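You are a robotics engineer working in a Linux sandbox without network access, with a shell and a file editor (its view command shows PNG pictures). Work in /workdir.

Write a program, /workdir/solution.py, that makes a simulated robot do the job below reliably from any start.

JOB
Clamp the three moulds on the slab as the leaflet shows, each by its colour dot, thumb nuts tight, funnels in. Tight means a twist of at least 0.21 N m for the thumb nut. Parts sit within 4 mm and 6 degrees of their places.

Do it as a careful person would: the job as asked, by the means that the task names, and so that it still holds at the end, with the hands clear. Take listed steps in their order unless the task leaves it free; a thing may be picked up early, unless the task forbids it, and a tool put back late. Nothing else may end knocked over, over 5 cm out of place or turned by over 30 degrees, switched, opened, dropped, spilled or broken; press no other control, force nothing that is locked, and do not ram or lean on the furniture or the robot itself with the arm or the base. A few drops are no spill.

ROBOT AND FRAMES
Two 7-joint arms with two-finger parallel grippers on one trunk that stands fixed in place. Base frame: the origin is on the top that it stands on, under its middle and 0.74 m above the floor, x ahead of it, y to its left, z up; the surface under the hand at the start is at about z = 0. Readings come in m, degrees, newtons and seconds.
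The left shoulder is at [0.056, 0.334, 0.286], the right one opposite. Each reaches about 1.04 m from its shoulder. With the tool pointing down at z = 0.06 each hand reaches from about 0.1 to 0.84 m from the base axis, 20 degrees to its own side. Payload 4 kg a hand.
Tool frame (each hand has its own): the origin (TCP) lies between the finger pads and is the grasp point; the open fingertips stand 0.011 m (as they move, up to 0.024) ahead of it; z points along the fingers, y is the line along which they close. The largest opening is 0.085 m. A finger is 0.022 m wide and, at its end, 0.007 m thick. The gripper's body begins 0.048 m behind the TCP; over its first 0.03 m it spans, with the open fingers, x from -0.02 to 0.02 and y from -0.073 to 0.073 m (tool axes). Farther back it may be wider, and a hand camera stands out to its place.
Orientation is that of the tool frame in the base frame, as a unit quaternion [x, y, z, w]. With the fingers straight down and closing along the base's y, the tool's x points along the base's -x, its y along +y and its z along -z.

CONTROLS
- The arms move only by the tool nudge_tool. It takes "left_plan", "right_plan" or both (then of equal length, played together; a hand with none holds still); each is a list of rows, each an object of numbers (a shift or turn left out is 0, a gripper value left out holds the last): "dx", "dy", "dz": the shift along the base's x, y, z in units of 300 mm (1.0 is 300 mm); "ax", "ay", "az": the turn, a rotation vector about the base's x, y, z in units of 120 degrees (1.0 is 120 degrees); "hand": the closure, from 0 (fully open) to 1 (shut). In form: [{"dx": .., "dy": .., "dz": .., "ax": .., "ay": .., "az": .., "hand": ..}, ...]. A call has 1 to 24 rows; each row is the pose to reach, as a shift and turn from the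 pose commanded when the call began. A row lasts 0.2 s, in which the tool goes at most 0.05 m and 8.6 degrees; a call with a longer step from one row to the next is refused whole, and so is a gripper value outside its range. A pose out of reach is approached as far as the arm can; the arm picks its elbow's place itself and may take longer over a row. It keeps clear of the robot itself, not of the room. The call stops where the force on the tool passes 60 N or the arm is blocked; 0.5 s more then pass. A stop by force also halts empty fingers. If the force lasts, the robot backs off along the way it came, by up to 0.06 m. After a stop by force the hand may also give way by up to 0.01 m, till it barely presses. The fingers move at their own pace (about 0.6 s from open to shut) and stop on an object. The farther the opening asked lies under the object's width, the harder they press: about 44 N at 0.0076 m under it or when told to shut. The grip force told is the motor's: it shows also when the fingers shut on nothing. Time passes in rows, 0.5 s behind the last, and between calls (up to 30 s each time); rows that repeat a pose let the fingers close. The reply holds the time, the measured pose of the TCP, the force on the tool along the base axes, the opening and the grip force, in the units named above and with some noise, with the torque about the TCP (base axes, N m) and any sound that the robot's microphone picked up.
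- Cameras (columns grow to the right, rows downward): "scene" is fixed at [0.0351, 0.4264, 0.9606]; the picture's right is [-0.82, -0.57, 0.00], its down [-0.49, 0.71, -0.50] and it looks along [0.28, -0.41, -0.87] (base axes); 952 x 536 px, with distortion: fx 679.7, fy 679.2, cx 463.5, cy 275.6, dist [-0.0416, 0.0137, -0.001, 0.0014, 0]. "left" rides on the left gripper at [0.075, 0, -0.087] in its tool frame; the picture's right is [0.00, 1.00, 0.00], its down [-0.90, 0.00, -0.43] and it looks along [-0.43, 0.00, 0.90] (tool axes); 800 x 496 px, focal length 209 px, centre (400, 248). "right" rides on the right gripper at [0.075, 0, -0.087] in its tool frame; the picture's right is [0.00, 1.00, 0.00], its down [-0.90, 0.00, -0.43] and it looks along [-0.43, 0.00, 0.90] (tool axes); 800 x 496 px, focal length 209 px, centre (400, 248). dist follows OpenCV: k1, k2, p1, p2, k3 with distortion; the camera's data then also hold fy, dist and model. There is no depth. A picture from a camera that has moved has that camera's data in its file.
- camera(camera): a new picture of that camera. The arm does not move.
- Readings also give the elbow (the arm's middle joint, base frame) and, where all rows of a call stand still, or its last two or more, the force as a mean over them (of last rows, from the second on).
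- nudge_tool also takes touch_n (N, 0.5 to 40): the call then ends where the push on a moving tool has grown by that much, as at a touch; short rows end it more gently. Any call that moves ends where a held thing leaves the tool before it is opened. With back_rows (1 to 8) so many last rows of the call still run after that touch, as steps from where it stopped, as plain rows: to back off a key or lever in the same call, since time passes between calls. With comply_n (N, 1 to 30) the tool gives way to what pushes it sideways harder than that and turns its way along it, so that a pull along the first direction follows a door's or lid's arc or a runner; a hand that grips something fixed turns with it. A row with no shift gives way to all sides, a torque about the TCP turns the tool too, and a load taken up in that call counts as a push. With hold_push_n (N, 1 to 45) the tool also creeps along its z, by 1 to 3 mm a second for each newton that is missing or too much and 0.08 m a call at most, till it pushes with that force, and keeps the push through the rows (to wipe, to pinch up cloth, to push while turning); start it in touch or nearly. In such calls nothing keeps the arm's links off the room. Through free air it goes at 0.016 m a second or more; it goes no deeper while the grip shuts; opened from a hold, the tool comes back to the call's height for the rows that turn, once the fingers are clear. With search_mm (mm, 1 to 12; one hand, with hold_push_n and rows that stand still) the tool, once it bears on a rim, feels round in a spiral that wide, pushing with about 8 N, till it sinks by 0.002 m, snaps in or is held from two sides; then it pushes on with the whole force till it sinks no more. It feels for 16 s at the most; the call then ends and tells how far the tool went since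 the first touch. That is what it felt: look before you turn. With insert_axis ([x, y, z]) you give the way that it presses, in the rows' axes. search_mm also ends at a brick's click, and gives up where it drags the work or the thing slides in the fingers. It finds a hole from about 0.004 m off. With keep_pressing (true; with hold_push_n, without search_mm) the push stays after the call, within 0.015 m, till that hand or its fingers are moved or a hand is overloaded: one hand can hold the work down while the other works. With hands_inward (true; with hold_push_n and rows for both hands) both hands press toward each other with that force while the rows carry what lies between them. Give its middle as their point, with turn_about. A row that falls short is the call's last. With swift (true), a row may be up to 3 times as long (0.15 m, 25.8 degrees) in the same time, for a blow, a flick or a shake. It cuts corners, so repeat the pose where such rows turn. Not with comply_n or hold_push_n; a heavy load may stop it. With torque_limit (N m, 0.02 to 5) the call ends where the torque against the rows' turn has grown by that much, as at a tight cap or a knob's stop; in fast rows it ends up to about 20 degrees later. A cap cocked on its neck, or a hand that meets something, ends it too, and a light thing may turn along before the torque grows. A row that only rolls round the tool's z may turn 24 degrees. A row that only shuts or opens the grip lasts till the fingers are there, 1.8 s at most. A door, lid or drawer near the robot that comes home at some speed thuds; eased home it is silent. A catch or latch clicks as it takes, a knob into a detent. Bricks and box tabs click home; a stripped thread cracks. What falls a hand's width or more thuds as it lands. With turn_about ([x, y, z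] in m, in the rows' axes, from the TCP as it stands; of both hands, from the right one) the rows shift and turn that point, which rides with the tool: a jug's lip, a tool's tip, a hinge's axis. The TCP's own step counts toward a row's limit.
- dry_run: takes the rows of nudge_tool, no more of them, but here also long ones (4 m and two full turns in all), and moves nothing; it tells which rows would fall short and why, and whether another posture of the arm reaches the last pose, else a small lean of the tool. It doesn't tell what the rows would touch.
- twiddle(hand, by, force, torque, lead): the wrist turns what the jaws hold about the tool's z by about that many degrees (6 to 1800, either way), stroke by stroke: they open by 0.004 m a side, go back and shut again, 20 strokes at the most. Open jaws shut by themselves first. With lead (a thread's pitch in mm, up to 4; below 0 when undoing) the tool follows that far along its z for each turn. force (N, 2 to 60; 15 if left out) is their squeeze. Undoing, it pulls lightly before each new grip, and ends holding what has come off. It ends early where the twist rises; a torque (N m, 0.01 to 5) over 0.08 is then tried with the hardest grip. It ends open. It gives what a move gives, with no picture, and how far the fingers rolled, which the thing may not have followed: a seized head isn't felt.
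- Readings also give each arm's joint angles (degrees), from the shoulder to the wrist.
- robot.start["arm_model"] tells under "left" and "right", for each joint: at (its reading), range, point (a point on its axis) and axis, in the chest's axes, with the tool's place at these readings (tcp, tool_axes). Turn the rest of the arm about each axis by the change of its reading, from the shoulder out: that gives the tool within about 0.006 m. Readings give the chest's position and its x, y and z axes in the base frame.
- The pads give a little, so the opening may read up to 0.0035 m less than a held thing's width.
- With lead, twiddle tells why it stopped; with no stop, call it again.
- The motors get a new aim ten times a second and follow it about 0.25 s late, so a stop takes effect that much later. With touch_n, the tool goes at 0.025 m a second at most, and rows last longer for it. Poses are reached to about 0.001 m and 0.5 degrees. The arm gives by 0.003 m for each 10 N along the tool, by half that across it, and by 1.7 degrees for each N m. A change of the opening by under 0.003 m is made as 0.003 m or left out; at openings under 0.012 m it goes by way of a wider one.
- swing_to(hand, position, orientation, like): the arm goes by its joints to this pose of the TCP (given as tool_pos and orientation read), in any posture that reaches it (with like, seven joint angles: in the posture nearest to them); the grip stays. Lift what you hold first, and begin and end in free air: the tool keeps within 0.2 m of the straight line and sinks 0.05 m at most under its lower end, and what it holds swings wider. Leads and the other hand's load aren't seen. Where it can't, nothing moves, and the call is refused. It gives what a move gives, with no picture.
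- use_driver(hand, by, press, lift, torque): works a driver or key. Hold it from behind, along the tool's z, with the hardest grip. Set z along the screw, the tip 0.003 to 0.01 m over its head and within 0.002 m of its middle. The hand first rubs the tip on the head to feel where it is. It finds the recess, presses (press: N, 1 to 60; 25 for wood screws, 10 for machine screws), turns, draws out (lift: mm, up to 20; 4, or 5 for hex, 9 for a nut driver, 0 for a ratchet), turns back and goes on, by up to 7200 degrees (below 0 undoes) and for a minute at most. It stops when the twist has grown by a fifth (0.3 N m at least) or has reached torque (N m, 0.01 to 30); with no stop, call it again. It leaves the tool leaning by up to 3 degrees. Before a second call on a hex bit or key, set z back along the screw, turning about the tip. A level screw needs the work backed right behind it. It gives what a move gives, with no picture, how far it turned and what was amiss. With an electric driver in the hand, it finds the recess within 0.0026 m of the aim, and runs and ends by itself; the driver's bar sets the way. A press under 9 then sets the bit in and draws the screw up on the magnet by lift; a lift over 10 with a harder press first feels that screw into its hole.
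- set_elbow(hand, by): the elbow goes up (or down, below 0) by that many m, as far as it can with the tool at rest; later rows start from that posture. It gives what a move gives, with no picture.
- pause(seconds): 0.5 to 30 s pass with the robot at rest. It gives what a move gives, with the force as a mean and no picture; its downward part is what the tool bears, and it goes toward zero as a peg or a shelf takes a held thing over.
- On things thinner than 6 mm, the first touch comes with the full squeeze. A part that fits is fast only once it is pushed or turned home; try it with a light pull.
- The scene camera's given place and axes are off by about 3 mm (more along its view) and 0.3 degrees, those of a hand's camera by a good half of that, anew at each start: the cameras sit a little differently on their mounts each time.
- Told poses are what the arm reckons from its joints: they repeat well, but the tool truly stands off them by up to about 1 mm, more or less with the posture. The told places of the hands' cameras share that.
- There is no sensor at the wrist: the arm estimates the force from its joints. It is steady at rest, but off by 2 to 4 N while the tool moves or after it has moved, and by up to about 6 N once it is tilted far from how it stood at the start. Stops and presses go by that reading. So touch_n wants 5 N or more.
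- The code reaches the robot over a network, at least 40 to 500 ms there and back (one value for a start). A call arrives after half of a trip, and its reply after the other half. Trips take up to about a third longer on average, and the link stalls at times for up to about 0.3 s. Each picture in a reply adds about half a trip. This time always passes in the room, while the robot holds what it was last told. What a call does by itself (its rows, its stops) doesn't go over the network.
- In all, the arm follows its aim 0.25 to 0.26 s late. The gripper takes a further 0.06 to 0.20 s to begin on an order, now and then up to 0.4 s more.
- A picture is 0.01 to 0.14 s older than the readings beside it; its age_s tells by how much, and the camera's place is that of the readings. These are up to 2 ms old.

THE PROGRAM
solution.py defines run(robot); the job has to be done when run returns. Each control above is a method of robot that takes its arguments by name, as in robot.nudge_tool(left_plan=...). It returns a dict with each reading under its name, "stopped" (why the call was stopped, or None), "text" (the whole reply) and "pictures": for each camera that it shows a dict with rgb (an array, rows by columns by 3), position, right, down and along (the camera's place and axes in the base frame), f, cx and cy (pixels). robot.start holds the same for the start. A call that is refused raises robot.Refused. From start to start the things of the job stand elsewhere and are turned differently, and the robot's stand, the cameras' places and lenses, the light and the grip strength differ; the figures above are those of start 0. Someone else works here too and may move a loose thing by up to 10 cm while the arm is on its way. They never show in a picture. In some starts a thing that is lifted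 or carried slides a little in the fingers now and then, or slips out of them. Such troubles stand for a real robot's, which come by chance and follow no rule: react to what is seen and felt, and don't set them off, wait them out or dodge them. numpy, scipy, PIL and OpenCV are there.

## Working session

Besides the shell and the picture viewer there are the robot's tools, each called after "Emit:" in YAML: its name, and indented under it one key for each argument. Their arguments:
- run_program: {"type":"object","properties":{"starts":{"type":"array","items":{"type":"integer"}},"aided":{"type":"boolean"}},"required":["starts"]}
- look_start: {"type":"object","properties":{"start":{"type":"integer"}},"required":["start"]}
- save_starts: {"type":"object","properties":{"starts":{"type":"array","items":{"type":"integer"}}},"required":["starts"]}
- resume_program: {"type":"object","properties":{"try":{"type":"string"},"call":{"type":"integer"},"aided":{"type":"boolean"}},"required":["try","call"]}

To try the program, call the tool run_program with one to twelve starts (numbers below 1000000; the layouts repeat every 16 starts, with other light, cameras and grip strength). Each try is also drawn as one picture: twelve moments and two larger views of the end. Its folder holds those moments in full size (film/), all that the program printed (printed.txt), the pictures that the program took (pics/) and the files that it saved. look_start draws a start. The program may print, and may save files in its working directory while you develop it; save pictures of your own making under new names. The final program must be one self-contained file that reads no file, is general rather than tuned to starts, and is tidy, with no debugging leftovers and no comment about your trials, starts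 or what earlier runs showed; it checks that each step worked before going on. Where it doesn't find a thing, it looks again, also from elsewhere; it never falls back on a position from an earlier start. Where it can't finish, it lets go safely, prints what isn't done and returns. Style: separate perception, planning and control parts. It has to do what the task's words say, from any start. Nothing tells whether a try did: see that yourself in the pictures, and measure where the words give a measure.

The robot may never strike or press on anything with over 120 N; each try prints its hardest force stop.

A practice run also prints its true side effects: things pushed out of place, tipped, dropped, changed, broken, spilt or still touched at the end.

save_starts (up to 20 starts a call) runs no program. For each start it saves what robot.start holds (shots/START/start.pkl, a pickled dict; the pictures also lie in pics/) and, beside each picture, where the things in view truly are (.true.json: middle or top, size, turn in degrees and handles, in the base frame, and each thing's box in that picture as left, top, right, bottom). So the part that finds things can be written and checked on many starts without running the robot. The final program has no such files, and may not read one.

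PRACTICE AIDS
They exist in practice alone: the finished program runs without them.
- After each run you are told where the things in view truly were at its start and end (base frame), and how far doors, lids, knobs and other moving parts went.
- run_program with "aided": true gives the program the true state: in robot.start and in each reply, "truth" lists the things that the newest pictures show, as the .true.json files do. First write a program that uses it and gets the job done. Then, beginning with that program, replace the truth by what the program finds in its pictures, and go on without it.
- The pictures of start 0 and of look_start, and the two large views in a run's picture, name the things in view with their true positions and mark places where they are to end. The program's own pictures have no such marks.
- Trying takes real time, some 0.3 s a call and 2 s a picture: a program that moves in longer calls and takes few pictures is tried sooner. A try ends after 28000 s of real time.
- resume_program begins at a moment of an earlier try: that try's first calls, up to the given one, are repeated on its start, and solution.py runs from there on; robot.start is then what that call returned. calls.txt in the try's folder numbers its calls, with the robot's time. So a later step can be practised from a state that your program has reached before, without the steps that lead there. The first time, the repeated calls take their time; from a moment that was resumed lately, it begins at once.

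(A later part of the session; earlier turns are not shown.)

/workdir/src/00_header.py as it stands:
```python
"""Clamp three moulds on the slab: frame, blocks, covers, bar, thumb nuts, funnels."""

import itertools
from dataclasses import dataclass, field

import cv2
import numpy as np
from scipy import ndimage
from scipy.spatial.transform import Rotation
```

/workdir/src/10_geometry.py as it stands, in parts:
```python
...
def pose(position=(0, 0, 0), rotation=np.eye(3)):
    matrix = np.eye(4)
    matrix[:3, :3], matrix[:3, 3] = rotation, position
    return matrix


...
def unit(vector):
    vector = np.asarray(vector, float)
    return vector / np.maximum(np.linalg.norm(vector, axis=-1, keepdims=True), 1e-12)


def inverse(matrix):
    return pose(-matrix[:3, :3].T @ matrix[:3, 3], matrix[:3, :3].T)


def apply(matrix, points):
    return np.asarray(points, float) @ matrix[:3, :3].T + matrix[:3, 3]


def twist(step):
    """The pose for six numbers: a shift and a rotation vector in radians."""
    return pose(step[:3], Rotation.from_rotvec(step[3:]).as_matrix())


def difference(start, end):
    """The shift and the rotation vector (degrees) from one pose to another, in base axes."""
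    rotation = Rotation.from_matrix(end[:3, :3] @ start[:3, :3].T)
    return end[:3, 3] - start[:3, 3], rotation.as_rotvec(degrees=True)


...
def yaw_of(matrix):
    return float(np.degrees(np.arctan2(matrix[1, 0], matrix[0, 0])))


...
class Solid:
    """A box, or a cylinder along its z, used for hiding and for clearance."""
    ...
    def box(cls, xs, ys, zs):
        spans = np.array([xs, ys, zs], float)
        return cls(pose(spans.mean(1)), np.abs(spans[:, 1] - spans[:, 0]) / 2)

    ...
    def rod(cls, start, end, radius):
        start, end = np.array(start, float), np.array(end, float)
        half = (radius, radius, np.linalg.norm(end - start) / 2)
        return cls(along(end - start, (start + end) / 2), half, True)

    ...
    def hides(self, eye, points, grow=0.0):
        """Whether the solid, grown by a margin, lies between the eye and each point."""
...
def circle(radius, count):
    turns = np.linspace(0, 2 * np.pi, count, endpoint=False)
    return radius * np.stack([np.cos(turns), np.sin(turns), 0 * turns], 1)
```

View /tmp/a.png

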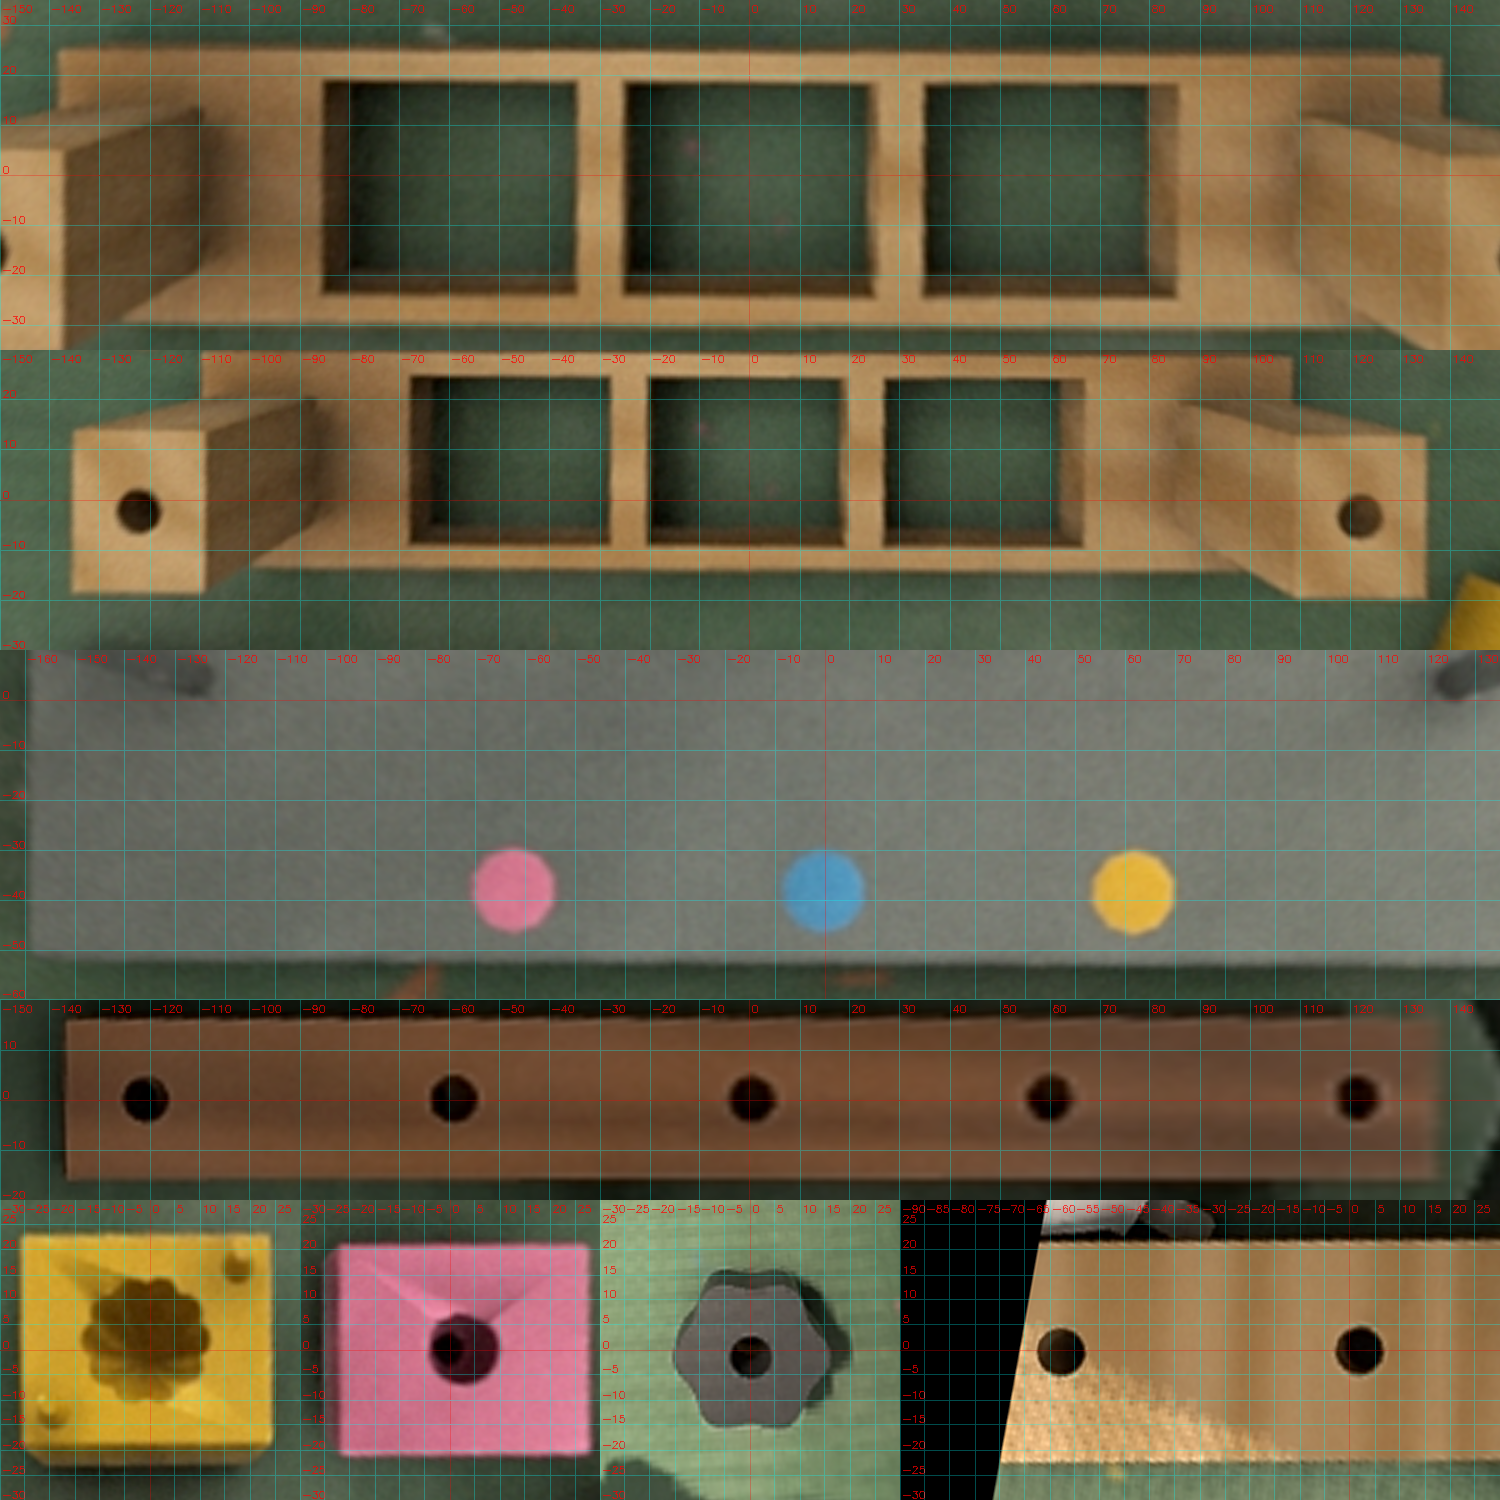

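```bash
cd /workdir && cat > dev/shapes_dev.py <<'EOF'
class Shape:
    """A part's rigid outline: sharp edges, turned profiles and the solids that fill it."""

    def __init__(self, material):
        self.material = material
        self.solids, self.profiles = [], []
        self.edges = np.zeros((0, 13))  # point, tangent, both faces' normals, seen on its face

    def add_edge(self, points, tangents, first, second, marked=False):
        columns = np.broadcast_arrays(points, tangents, first, second)
        flags = np.full((len(points), 1), float(marked))
        self.edges = np.vstack([self.edges, np.hstack(columns + (flags,))])

    def add_line(self, start, end, first, second, marked=False):
        start, end = np.array(start, float), np.array(end, float)
        length = np.linalg.norm(end - start)
        count = int(np.clip(length / 0.003, 2, 50))
        shares = np.linspace(0.002 / length, 1 - 0.002 / length, count)[:, None]
        self.add_edge(start + shares * (end - start), unit(end - start), first, second, marked)

    def add_box(self, xs, ys, zs, hollow=False, on_face=False):
        """A block, or with hollow a pocket through; on_face leaves out the edges of its foot."""
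        spans = (xs, ys, zs)
        for axis in range(3):
            a, b = [other for other in range(3) if other != axis]
            for i, j in itertools.product((0, 1), repeat=2):
                if (hollow and axis == 2) or (on_face and axis != 2 and j == 0):
                    continue
                ends = np.zeros((2, 3))
                ends[:, axis], ends[:, a], ends[:, b] = spans[axis], spans[a][i], spans[b][j]
                first = np.eye(3)[a] * (2 * i - 1) * (-1 if hollow else 1)
                self.add_line(*ends, first, np.eye(3)[b] * (2 * j - 1))
        if not hollow:
            self.solids.append(Solid.box(*spans))

    def add_hole(self, centre, radius, facing=Z):
        ring = circle(1.0, 16)
        self.add_edge(centre + radius * ring, np.cross(Z, ring), facing, -ring, True)

    def add_prism(self, ring, low, high):
        tangents = unit(np.roll(ring, -1, 0) - np.roll(ring, 1, 0))
        for height, facing in ((low, -Z), (high, Z)):
            self.add_edge(ring + height * Z, tangents, facing, np.cross(tangents, Z))

    def add_turned(self, profile, centre=(0, 0, 0)):
        """A body of revolution; the profile lists (radius, height) from the foot up."""
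        profile, centre = np.array(profile, float), np.array(centre, float)
        self.profiles.append((profile, centre))

    def outline(self, eye):
        """Points and tangents of the edges that show from the eye, with the way out of the part."""
        point, tangent, first, second, marked = np.split(self.edges, [3, 6, 9, 12], axis=1)
        view = unit(eye - point)
        facing_first, facing_second = (first * view).sum(1), (second * view).sum(1)
        shown = np.where(marked[:, 0] > 0, facing_first > 0.15, facing_first * facing_second < 0)
        outward = np.where(marked > 0, second, first + second)
        found = [np.hstack([point, tangent, outward, marked])[shown]]
        for profile, centre in self.profiles:
            found += [self.flanks(low, high, centre, eye) for low, high in zip(profile, profile[1:])]
        found = np.vstack(found)
        hidden = np.zeros(len(found), bool)
        for solid in self.solids:
            hidden |= solid.hides(eye, found[:, :3], -0.0003)
        return found[~hidden]

    @staticmethod
    def flanks(low, high, centre, eye):
        """The two lines along which the eye grazes one cone of a turned profile."""
        (outward, upward), offset = unit([high[1] - low[1], low[0] - high[0]]), eye - centre
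        count = int(np.linalg.norm(high - low) / 0.002)
        if outward < 0.1 or count < 2:
            return np.zeros((0, 10))
        cosine = (low[0] - upward * (offset[2] - low[1]) / outward) / max(np.hypot(*offset[:2]), 1e-6)
        if abs(cosine) > 0.98:
            return np.zeros((0, 10))
        rows = []
        for side in (-1, 1):
            bearing = np.arctan2(offset[1], offset[0]) + side * np.arccos(cosine)
            radial = np.array([np.cos(bearing), np.sin(bearing), 0])
            start, end = (centre + radius * radial + height * Z for radius, height in (low, high))
            for share in np.linspace(0.1, 0.9, count):
                rows.append(np.r_[start + share * (end - start), unit(end - start), outward * radial + upward * Z, 0])
        return np.array(rows)

def sym(a): return (-a/2,a/2)
def slab(L=.31,W=.11,T=.02,dy=-.04,dx=.06,dr=.008,sx=.122,sr=.004):
    s=Shape('slab'); s.add_box(sym(L),sym(W),(0,T))
    for x in (-dx,0,dx): s.add_hole(np.array([x,dy,T]),dr)
    for x in (-sx,sx):
        s.add_turned([(sr,T+0.005),(sr,0.07)],(x,0,0)); s.solids.append(Solid.rod((x,0,T),(x,0,.09),sr))
    return s
def frame(L=.276,W=.054,T=.012,pl=.0512,pw=.0432,pitch=.06,H=.046,hx=.122,hr=.0045,ql=.026,qw=.032):
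    s=Shape('wood'); s.add_box(sym(L),sym(W),(0,T)); s.solids=[]
    for x in (-pitch,0,pitch): s.add_box((x-pl/2,x+pl/2),sym(pw),(0,T),hollow=True)
    for g in (-1,1):
        s.add_box((g*hx-ql/2,g*hx+ql/2),sym(qw),(T,H),on_face=True); s.add_hole(np.array([g*hx,0,H]),hr)
        s.solids+=[Solid.box(sym(L),(g*pw/2,g*W/2),(0,T)),Solid.box((g*pl/2,g*(pitch-pl/2)),sym(W),(0,T)),Solid.box((g*(pitch+pl/2),g*L/2),sym(W),(0,T))]
    return s
def block(L=.05,W=.042,T=.024):
    s=Shape('c'); s.add_box(sym(L),sym(W),(0,T)); return s
def cover(L=.05,W=.042,T=.022,hr=.007):
    s=Shape('c'); s.add_box(sym(L),sym(W),(0,T)); s.add_hole(np.array([0,0,T]),hr); return s
def bar(L=.276,W=.032,T=.012,hx=.122,p=.06,hr=.0045,hr2=.0045):
    s=Shape('c'); s.add_box(sym(L),sym(W),(0,T))
    for x in (-p,0,p): s.add_hole(np.array([x,0,T]),hr)
    for x in (-hx,hx): s.add_hole(np.array([x,0,T]),hr2)
    return s
def holder(L=.17,W=.044,T=.027,p=.06,hr=.0047):
    s=Shape('c'); s.add_box(sym(L),sym(W),(0,T))
    for x in (-p,0,p): s.add_hole(np.array([x,0,T]),hr)
    return s
def nut(r=.0145,a=.001,lo=.005,hi=.017,hr=.0042):
    s=Shape('c'); ring=circle(1.,48); th=np.arctan2(ring[:,1],ring[:,0])
    s.add_prism(ring*(r+a*np.cos(6*th))[:,None],lo,hi); s.add_hole(np.array([0,0,hi]),hr); s.solids.append(Solid.rod((0,0,lo),(0,0,hi),r-a)); return s
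def funnel(R=.018,H=.044,z1=.032,r2=.008,z2=.018,z3=.012,r4=.004):
    s=Shape('c'); pr=[(r4,0),(r4,z3),(r2,z3),(r2,z2),(R,z1),(R,H)]; s.add_turned(pr)
    ring=circle(1.,40); t=np.cross(Z,ring); cone=unit((z1-z2)*ring-(R-r2)*Z)
    s.add_edge(ring*R+H*Z,t,Z,ring); s.add_edge(ring*R+z1*Z,t,cone,ring)
    ring=ring[::2]; t=t[::2]
    s.add_edge(ring*r2+z3*Z,t,-Z,ring); s.add_edge(ring[::2]*r4,t[::2],-Z,ring[::2])
    s.solids=[Solid.rod((0,0,z1),(0,0,H),R),Solid.rod((0,0,z3),(0,0,z1),r2),Solid.rod((0,0,0),(0,0,z3),r4),Solid.rod((0,0,(z1+z2)/2),(0,0,z1),(R+r2)/2)]
    return s
EOF
cat > dev/measure.py <<'EOF'
exec(open('src/00_header.py').read()); exec(open('src/10_geometry.py').read()); exec(open('dev/shapes_dev.py').read())
import pickle, inspect
def cam(p):
    R=Rotation.from_matrix(np.column_stack([p['right'],p['down'],p['along']])).as_matrix(); return pose(p['position'],R)
def pj(T,X,p):
    c=apply(inverse(T),X); return c[:,:2]/np.maximum(c[:,2:],1e-3)*p['f']+[p['cx']-.5,p['cy']-.5]
def meas(p,T,O,shape,rng):
    e=shape.outline(apply(inverse(O),T[:3,3])); P=apply(O,e[:,:3]); u=pj(T,P,p); t=unit(pj(T,apply(O,e[:,:3]+1e-4*e[:,3:6]),p)-u); n=t[:,::-1]*[1,-1]
    s=np.arange(-rng-1,rng+1.01,0.25); m=(u[:,None]+s[None,:,None]*n[:,None]).astype(np.float32)
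    pr=cv2.remap(p['img'],m[...,0],m[...,1],cv2.INTER_CUBIC); g=np.linalg.norm(pr[:,4:]-pr[:,:-4],axis=2); s=s[2:-2]
    k=np.clip((g*np.exp(-.5*(s/rng)**2)).argmax(1),2,len(s)-3); i=np.arange(len(u))
    for _ in range(2): k=np.clip(k+np.stack([g[i,k-1],g[i,k],g[i,k+1]]).argmax(0)-1,2,len(s)-3)
    a,b,c=g[i,k-2],g[i,k],g[i,k+2]; off=s[k]+0.5*np.clip(0.5*(a-c)/np.minimum(a-2*b+c,-1e-6),-1,1)
    ok=(b>4)&(u[:,0]>3)&(u[:,0]<796)&(u[:,1]>3)&(u[:,1]<268)
    return e[ok],u[ok]+off[ok,None]*n[ok],n[ok]
def solve(items,mounts,fixed=(),verbose=True,freez=False,ranges=(5,4,3,2,2,1.5,1.5,1.5)):
    # items: (name, maker, [pics], pose6, free dims); per-camera mount correction and base offset
    x={}
    for name,mk,pics,p6,free in items:
        d={k:v.default for k,v in inspect.signature(mk).parameters.items()}
        for k in free: x[(mk.__name__,k)]=d[k]
        for i in range(6): x[(name,i)]=p6[i]
        for p in pics:
            p['img']=cv2.GaussianBlur(p['rgb'].astype(np.float32),(0,0),0.6)
            for i in range(6): x[(p['key'],i)]=mounts.get((p['key'],i),0.)
    keys=list(x); v=np.array([x[k] for k in keys]); v0=v.copy(); ix={k:i for i,k in enumerate(keys)}
    sig=np.array([ (1e-6 if k in fixed else 0.003 if isinstance(k[1],str) else (0.0016 if k[1]<3 else 0.004) if k[0].startswith('cam') else 1e-6 if (k[1] in (2,3,4) and not k[0].startswith('ly')) else 0.1) for k in keys])
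    def state(v,it,p):
        name,mk,pics,p6,free=it
        O=twist(np.array([v[ix[(name,i)]] for i in range(6)])); T=cam(p)@twist(np.array([v[ix[(p['key'],i)]] for i in range(6)]))
        return O,T
    for rng in ranges:
        rows=[];res=[];tag=[]
        for it in items:
            name,mk,pics,p6,free=it; dims={k:v[ix[(mk.__name__,k)]] for k in free}; sh=mk(**dims)
            alts={k:mk(**{**dims,k:dims[k]+2e-5}) for k in free}
            for p in pics:
                O,T=state(v,it,p); e,obs,n=meas(p,T,O,sh,rng)
                if not len(e): continue
                f=lambda O,T,P:((pj(T,apply(O,P),p)-obs)*n).sum(1)
                r=f(O,T,e[:,:3]); J=np.zeros((len(r),len(v)))
                for k in [(name,i) for i in range(6)]+[(p['key'],i) for i in range(6)]:
                    w=v.copy(); w[ix[k]]+=1e-5; J[:,ix[k]]=(f(*state(w,it,p),e[:,:3])-r)/1e-5
                for k in free:
                    e2=alts[k].outline(apply(inverse(O),T[:3,3])); D=np.linalg.norm(e[:,None,:3]-e2[None,:,:3],axis=2); j=D.argmin(1)
                    J[:,ix[(mk.__name__,k)]]=np.where(D.min(1)<1e-4,(f(O,T,e2[j,:3])-r)/2e-5,0)
                rows.append(J);res.append(r);tag+= [name]*len(r)
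        J=np.vstack(rows); r=np.concatenate(res); d=np.zeros(len(v))
        for _ in range(4):
            w=1/(1+((r+J@d)/(rng*0.3))**2)**2/0.5**2
            H=J.T@(J*w[:,None])+np.diag(1/sig**2); d=-np.linalg.solve(H,J.T@(w*r)+(v-v0)/sig**2)
        v=v+d
    sd=np.sqrt(np.diag(np.linalg.inv(H))); tag=np.array(tag)
    for it in items:
        rr=r[tag==it[0]]; print(it[0],'n',len(rr),'med|r| %.2f'%np.median(np.abs(rr)),np.round([v[ix[(it[0],i)]]*(1e3 if i<3 else 57.3) for i in range(6)],1),{k:'%.2f±%.2f'%(v[ix[(it[1].__name__,k)]]*1e3,sd[ix[(it[1].__name__,k)]]*1e3) for k in it[4]})
    for c in sorted({k[0] for k in keys if k[0].startswith('cam')}): print(c,np.round([v[ix[(c,i)]]*(1e3 if i<3 else 57.3) for i in range(6)],2))
    return dict(zip(keys,v))
S=pickle.load(open('runs/003_start9/shots9.pkl','rb')); B=pickle.load(open('runs/005_start9/shots9b.pkl','rb')); C,_=pickle.load(open('runs/006_start9/shots9c.pkl','rb'))
for i,p in enumerate(S): p['key']='camL' if i<19 else 'camR'
for p in B+C: p['key']='camL' if p['side']=='left' else 'camR'
P=lambda x,y,a,z=0:[x,y,z,0,0,np.radians(a)]
if __name__=='__main__':
  solve([('slab',slab,S[15:19]+B[:9]+B[11:12],P(.264,-.016,-93),['T','dy','dx','dr','sx','sr']),
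   ('frame',frame,S[12:18]+B[1:8],P(.136,.013,93),['T','pl','pw','pitch','H','hx','hr','ql','qw','W']),
   ('pb',block,S[:3]+B[11:12],P(.402,.016,163),['T','L','W']),('bb',block,S[3:6],P(.41,.198,142),['T','L','W']),('yb',block,S[6:9],P(.484,.393,-143),['T','L','W']),
   ('pc',cover,S[9:12]+S[15:18],P(.311,.199,-50),['T','hr','L','W']),
   ('bar',bar,S[25:32],P(.309,-.233,-2),['T','hx','p','hr','hr2','W']),('holder',holder,S[25:30],P(.354,-.306,10),['T','p','hr','W']),
   ('nut',nut,S[19:22]+C[1:3],P(.329,-.395,86),['r','a','lo','hi','hr']),('nut2',nut,S[22:24]+C[0:3],P(.249,-.442,122),['r','a','lo','hi','hr']),
   ('fun',funnel,S[22:25]+C[0:3],P(.238,-.383,0),['R','H','z1','r2','z2','z3','r4']),('lyfun',funnel,S[28:30],P(.413,-.295,0,.011),[])],{})
EOF
time python3 dev/measure.py
```

```text
slab n 3241 med|r| 0.23 [264.8 -16.5   0.    0.   -0.  -93.4] {'T': '20.79±0.06', 'dy': '-41.11±0.04', 'dx': '60.12±0.05', 'dr': '7.87±0.03', 'sx': '122.20±0.04', 'sr': '3.80±0.02'}
frame n 3383 med|r| 0.20 [136.8  13.2   0.   -0.   -0.   92.6] {'T': '12.21±0.10', 'pl': '51.12±0.05', 'pw': '43.10±0.05', 'pitch': '59.98±0.03', 'H': '46.04±0.07', 'hx': '122.05±0.03', 'hr': '4.33±0.03', 'ql': '26.26±0.06', 'qw': '32.17±0.06', 'W': '54.26±0.06'}
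pb n 265 med|r| 0.19 [402.7  15.3   0.    0.   -0.  163.2] {'T': '23.17±0.12', 'L': '50.26±0.07', 'W': '42.28±0.06'}
bb n 194 med|r| 0.19 [410.5 197.8  -0.    0.    0.  141.6] {'T': '23.17±0.12', 'L': '50.26±0.07', 'W': '42.28±0.06'}
yb n 206 med|r| 0.16 [ 485.   393.2   -0.     0.    -0.  -142.9] {'T': '23.17±0.12', 'L': '50.26±0.07', 'W': '42.28±0.06'}
pc n 420 med|r| 0.20 [311.9 198.5   0.    0.    0.  -49.8] {'T': '21.46±0.13', 'hr': '7.01±0.06', 'L': '50.18±0.08', 'W': '42.00±0.09'}
bar n 969 med|r| 0.16 [ 309.4 -232.    -0.    -0.    -0.    -1.9] {'T': '11.61±0.10', 'hx': '122.05±0.06', 'p': '60.03±0.06', 'hr': '4.72±0.03', 'hr2': '4.56±0.04', 'W': '32.28±0.05'}
holder n 698 med|r| 0.18 [ 354.5 -305.3    0.    -0.    -0.    10.3] {'T': '26.80±0.12', 'p': '59.92±0.08', 'hr': '4.73±0.04', 'W': '44.17±0.05'}
nut n 188 med|r| 0.23 [ 329.7 -394.4    0.    -0.    -0.    85.8] {'r': '14.81±0.04', 'a': '1.14±0.03', 'lo': '4.53±0.13', 'hi': '16.50±0.09', 'hr': '4.15±0.04'}
nut2 n 263 med|r| 0.19 [ 249.4 -441.1   -0.    -0.    -0.   122. ] {'r': '14.81±0.04', 'a': '1.14±0.03', 'lo': '4.53±0.13', 'hi': '16.50±0.09', 'hr': '4.15±0.04'}
fun n 368 med|r| 0.19 [ 238.2 -382.2    0.    -0.     0.    -0. ] {'R': '18.01±0.03', 'H': '43.67±0.09', 'z1': '31.71±0.19', 'r2': '9.12±0.16', 'z2': '17.84±0.36', 'z3': '15.46±0.21', 'r4': '4.21±0.06'}
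lyfun n 100 med|r| 0.11 [ 4.138e+02 -2.951e+02  1.120e+01 -8.000e-01 -4.000e-01  0.000e+00] {}
camL [-0.21 -1.91 -0.54 -0.04  0.04  0.13]
camR [ 0.42 -0.76 -0.97 -0.02  0.05  0.02]
real	0m13.235s
user	0m13.714s
sys	0m0.575s
```

```bash
cd /workdir && cat > /tmp/t.py <<'EOF'
exec(open('dev/measure.py').read().split("if __name__")[0])
import functools
def slab2(L=.31,W=.11,T=.0208,dy=-.041,dx=.06,dr=.0079,sx=.122,sr=.0038): return slab(L,W,T,dy,dx,dr,sx,sr)
def frame2(W=.0542,hr=.0043): return frame(W=W,hr=hr)
pics=B[:9]+S[15:19]
for i,p in enumerate(pics): p['key']='cam%02d'%i
import io,contextlib
x=solve([('slab',slab2,pics,P(.2648,-.0165,-93.4),[]),('frame',frame2,pics,P(.1368,.0132,92.6),[])],{})
for p in pics:
    T=cam(p); T2=T@twist(np.array([x[(p['key'],i)] for i in range(6)]))
    if 'read' in p: tp,tq=p['read']['left_tool_pos'],p['read']['left_orientation']
    else: tp,tq=p['tool']
    W=pose(tp,Rotation.from_quat(tq).as_matrix())
    print('yaw %4.0f'%yaw_of(W@DOWN),'fit-told base',np.round(1e3*(T2-T)[:3,3],2),'rot base',np.round(difference(T,T2)[1],2),'told in tool',np.round(1e3*(inverse(W)@T)[:3,3],2),'fit in tool',np.round(1e3*(inverse(W)@T2)[:3,3],2))
EOF
python3 /tmp/t.py
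```

```text
slab n 2949 med|r| 0.18 [265.5 -16.7  -0.   -0.   -0.  -93.3] {}
frame n 3289 med|r| 0.17 [137.5  13.1   0.   -0.   -0.   92.7] {}
cam00 [ 0.   -0.63  0.28  0.15  0.08  0.11]
cam01 [-0.17 -1.56 -0.19 -0.09  0.05  0.06]
cam02 [-0.63 -1.26 -0.39 -0.02  0.02  0.04]
cam03 [-0.99 -1.37 -0.4   0.11  0.06  0.07]
cam04 [-1.04 -2.16 -0.59  0.04  0.14  0.08]
cam05 [ 0.55 -1.99 -1.11  0.09 -0.06  0.06]
cam06 [ 0.26 -1.85 -0.29  0.06  0.07  0.03]
cam07 [-0.36 -1.88 -0.5  -0.03  0.25  0.08]
cam08 [ 0.21 -1.78 -0.36  0.06  0.08  0.02]
cam09 [-0.08 -1.62 -0.2   0.01  0.06  0.08]
cam10 [-0.16 -1.44 -0.37 -0.07  0.1   0.04]
cam11 [-0.06 -0.93  0.03  0.14  0.02 -0.07]
cam12 [-0.49 -1.25 -0.18 -0.03  0.05  0.06]
yaw  -45 fit-told base [-0.32  0.32 -0.53] rot base [ 0.2   0.02 -0.06] told in tool [ 74.74   0.27 -87.44] fit in tool [ 75.19   0.27 -86.91]
yaw   -0 fit-told base [-1.49 -0.17 -0.5 ] rot base [ 0.07 -0.09 -0.03] told in tool [ 74.4  -0.1 -87.5] fit in tool [ 75.89  -0.27 -87.  ]
yaw   45 fit-told base [-0.48 -1.36 -0.19] rot base [ 0.04  0.01 -0.03] told in tool [ 74.92  -0.28 -87.08] fit in tool [ 76.22  -0.91 -86.89]
yaw   90 fit-told base [ 0.99 -1.41 -0.23] rot base [-0.11  0.08 -0.03] told in tool [ 74.78  -0.64 -87.41] fit in tool [ 76.18  -1.63 -87.18]
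yaw  135 fit-told base [ 2.29 -0.83 -0.4 ] rot base [-0.15  0.09 -0.01] told in tool [ 75.47  -0.46 -87.66] fit in tool [ 77.67  -1.49 -87.26]
yaw  180 fit-told base [ 2.27 -0.56  0.15] rot base [ 0.02 -0.09 -0.08] told in tool [ 75.4   0.1 -87.3] fit in tool [ 77.67   0.65 -87.45]
yaw -135 fit-told base [ 1.46  1.08 -0.54] rot base [-0.01 -0.1   0.01] told in tool [ 75.34   0.64 -87.47] fit in tool [ 77.13   0.9  -86.94]
yaw  -90 fit-told base [-0.36  1.91 -0.36] rot base [-0.03 -0.27  0.03] told in tool [ 74.8    0.51 -87.4 ] fit in tool [ 76.71   0.15 -87.05]
yaw  -60 fit-told base [-0.48  1.25 -1.24] rot base [ 0.09 -0.02  0.05] told in tool [ 74.42   0.5  -87.25] fit in tool [ 76.18   0.71 -86.81]
yaw  -58 fit-told base [-0.9   1.26 -0.51] rot base [ 0.05 -0.07 -0.04] told in tool [ 74.63   0.18 -87.04] fit in tool [ 76.17   0.1  -86.52]
yaw    2 fit-told base [-1.45 -0.22 -0.29] rot base [ 0.11 -0.06  0.  ] told in tool [ 74.45  -0.43 -87.04] fit in tool [ 75.91  -0.58 -86.75]
yaw   62 fit-told base [-0.33 -0.76 -0.42] rot base [-0.13  0.05  0.07] told in tool [ 74.8   -0.64 -87.69] fit in tool [ 75.62  -0.7  -87.27]
yaw    2 fit-told base [-1.19 -0.54 -0.37] rot base [ 0.07 -0.03 -0.04] told in tool [ 74.76   0.25 -87.51] fit in tool [ 75.96  -0.24 -87.13]
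```

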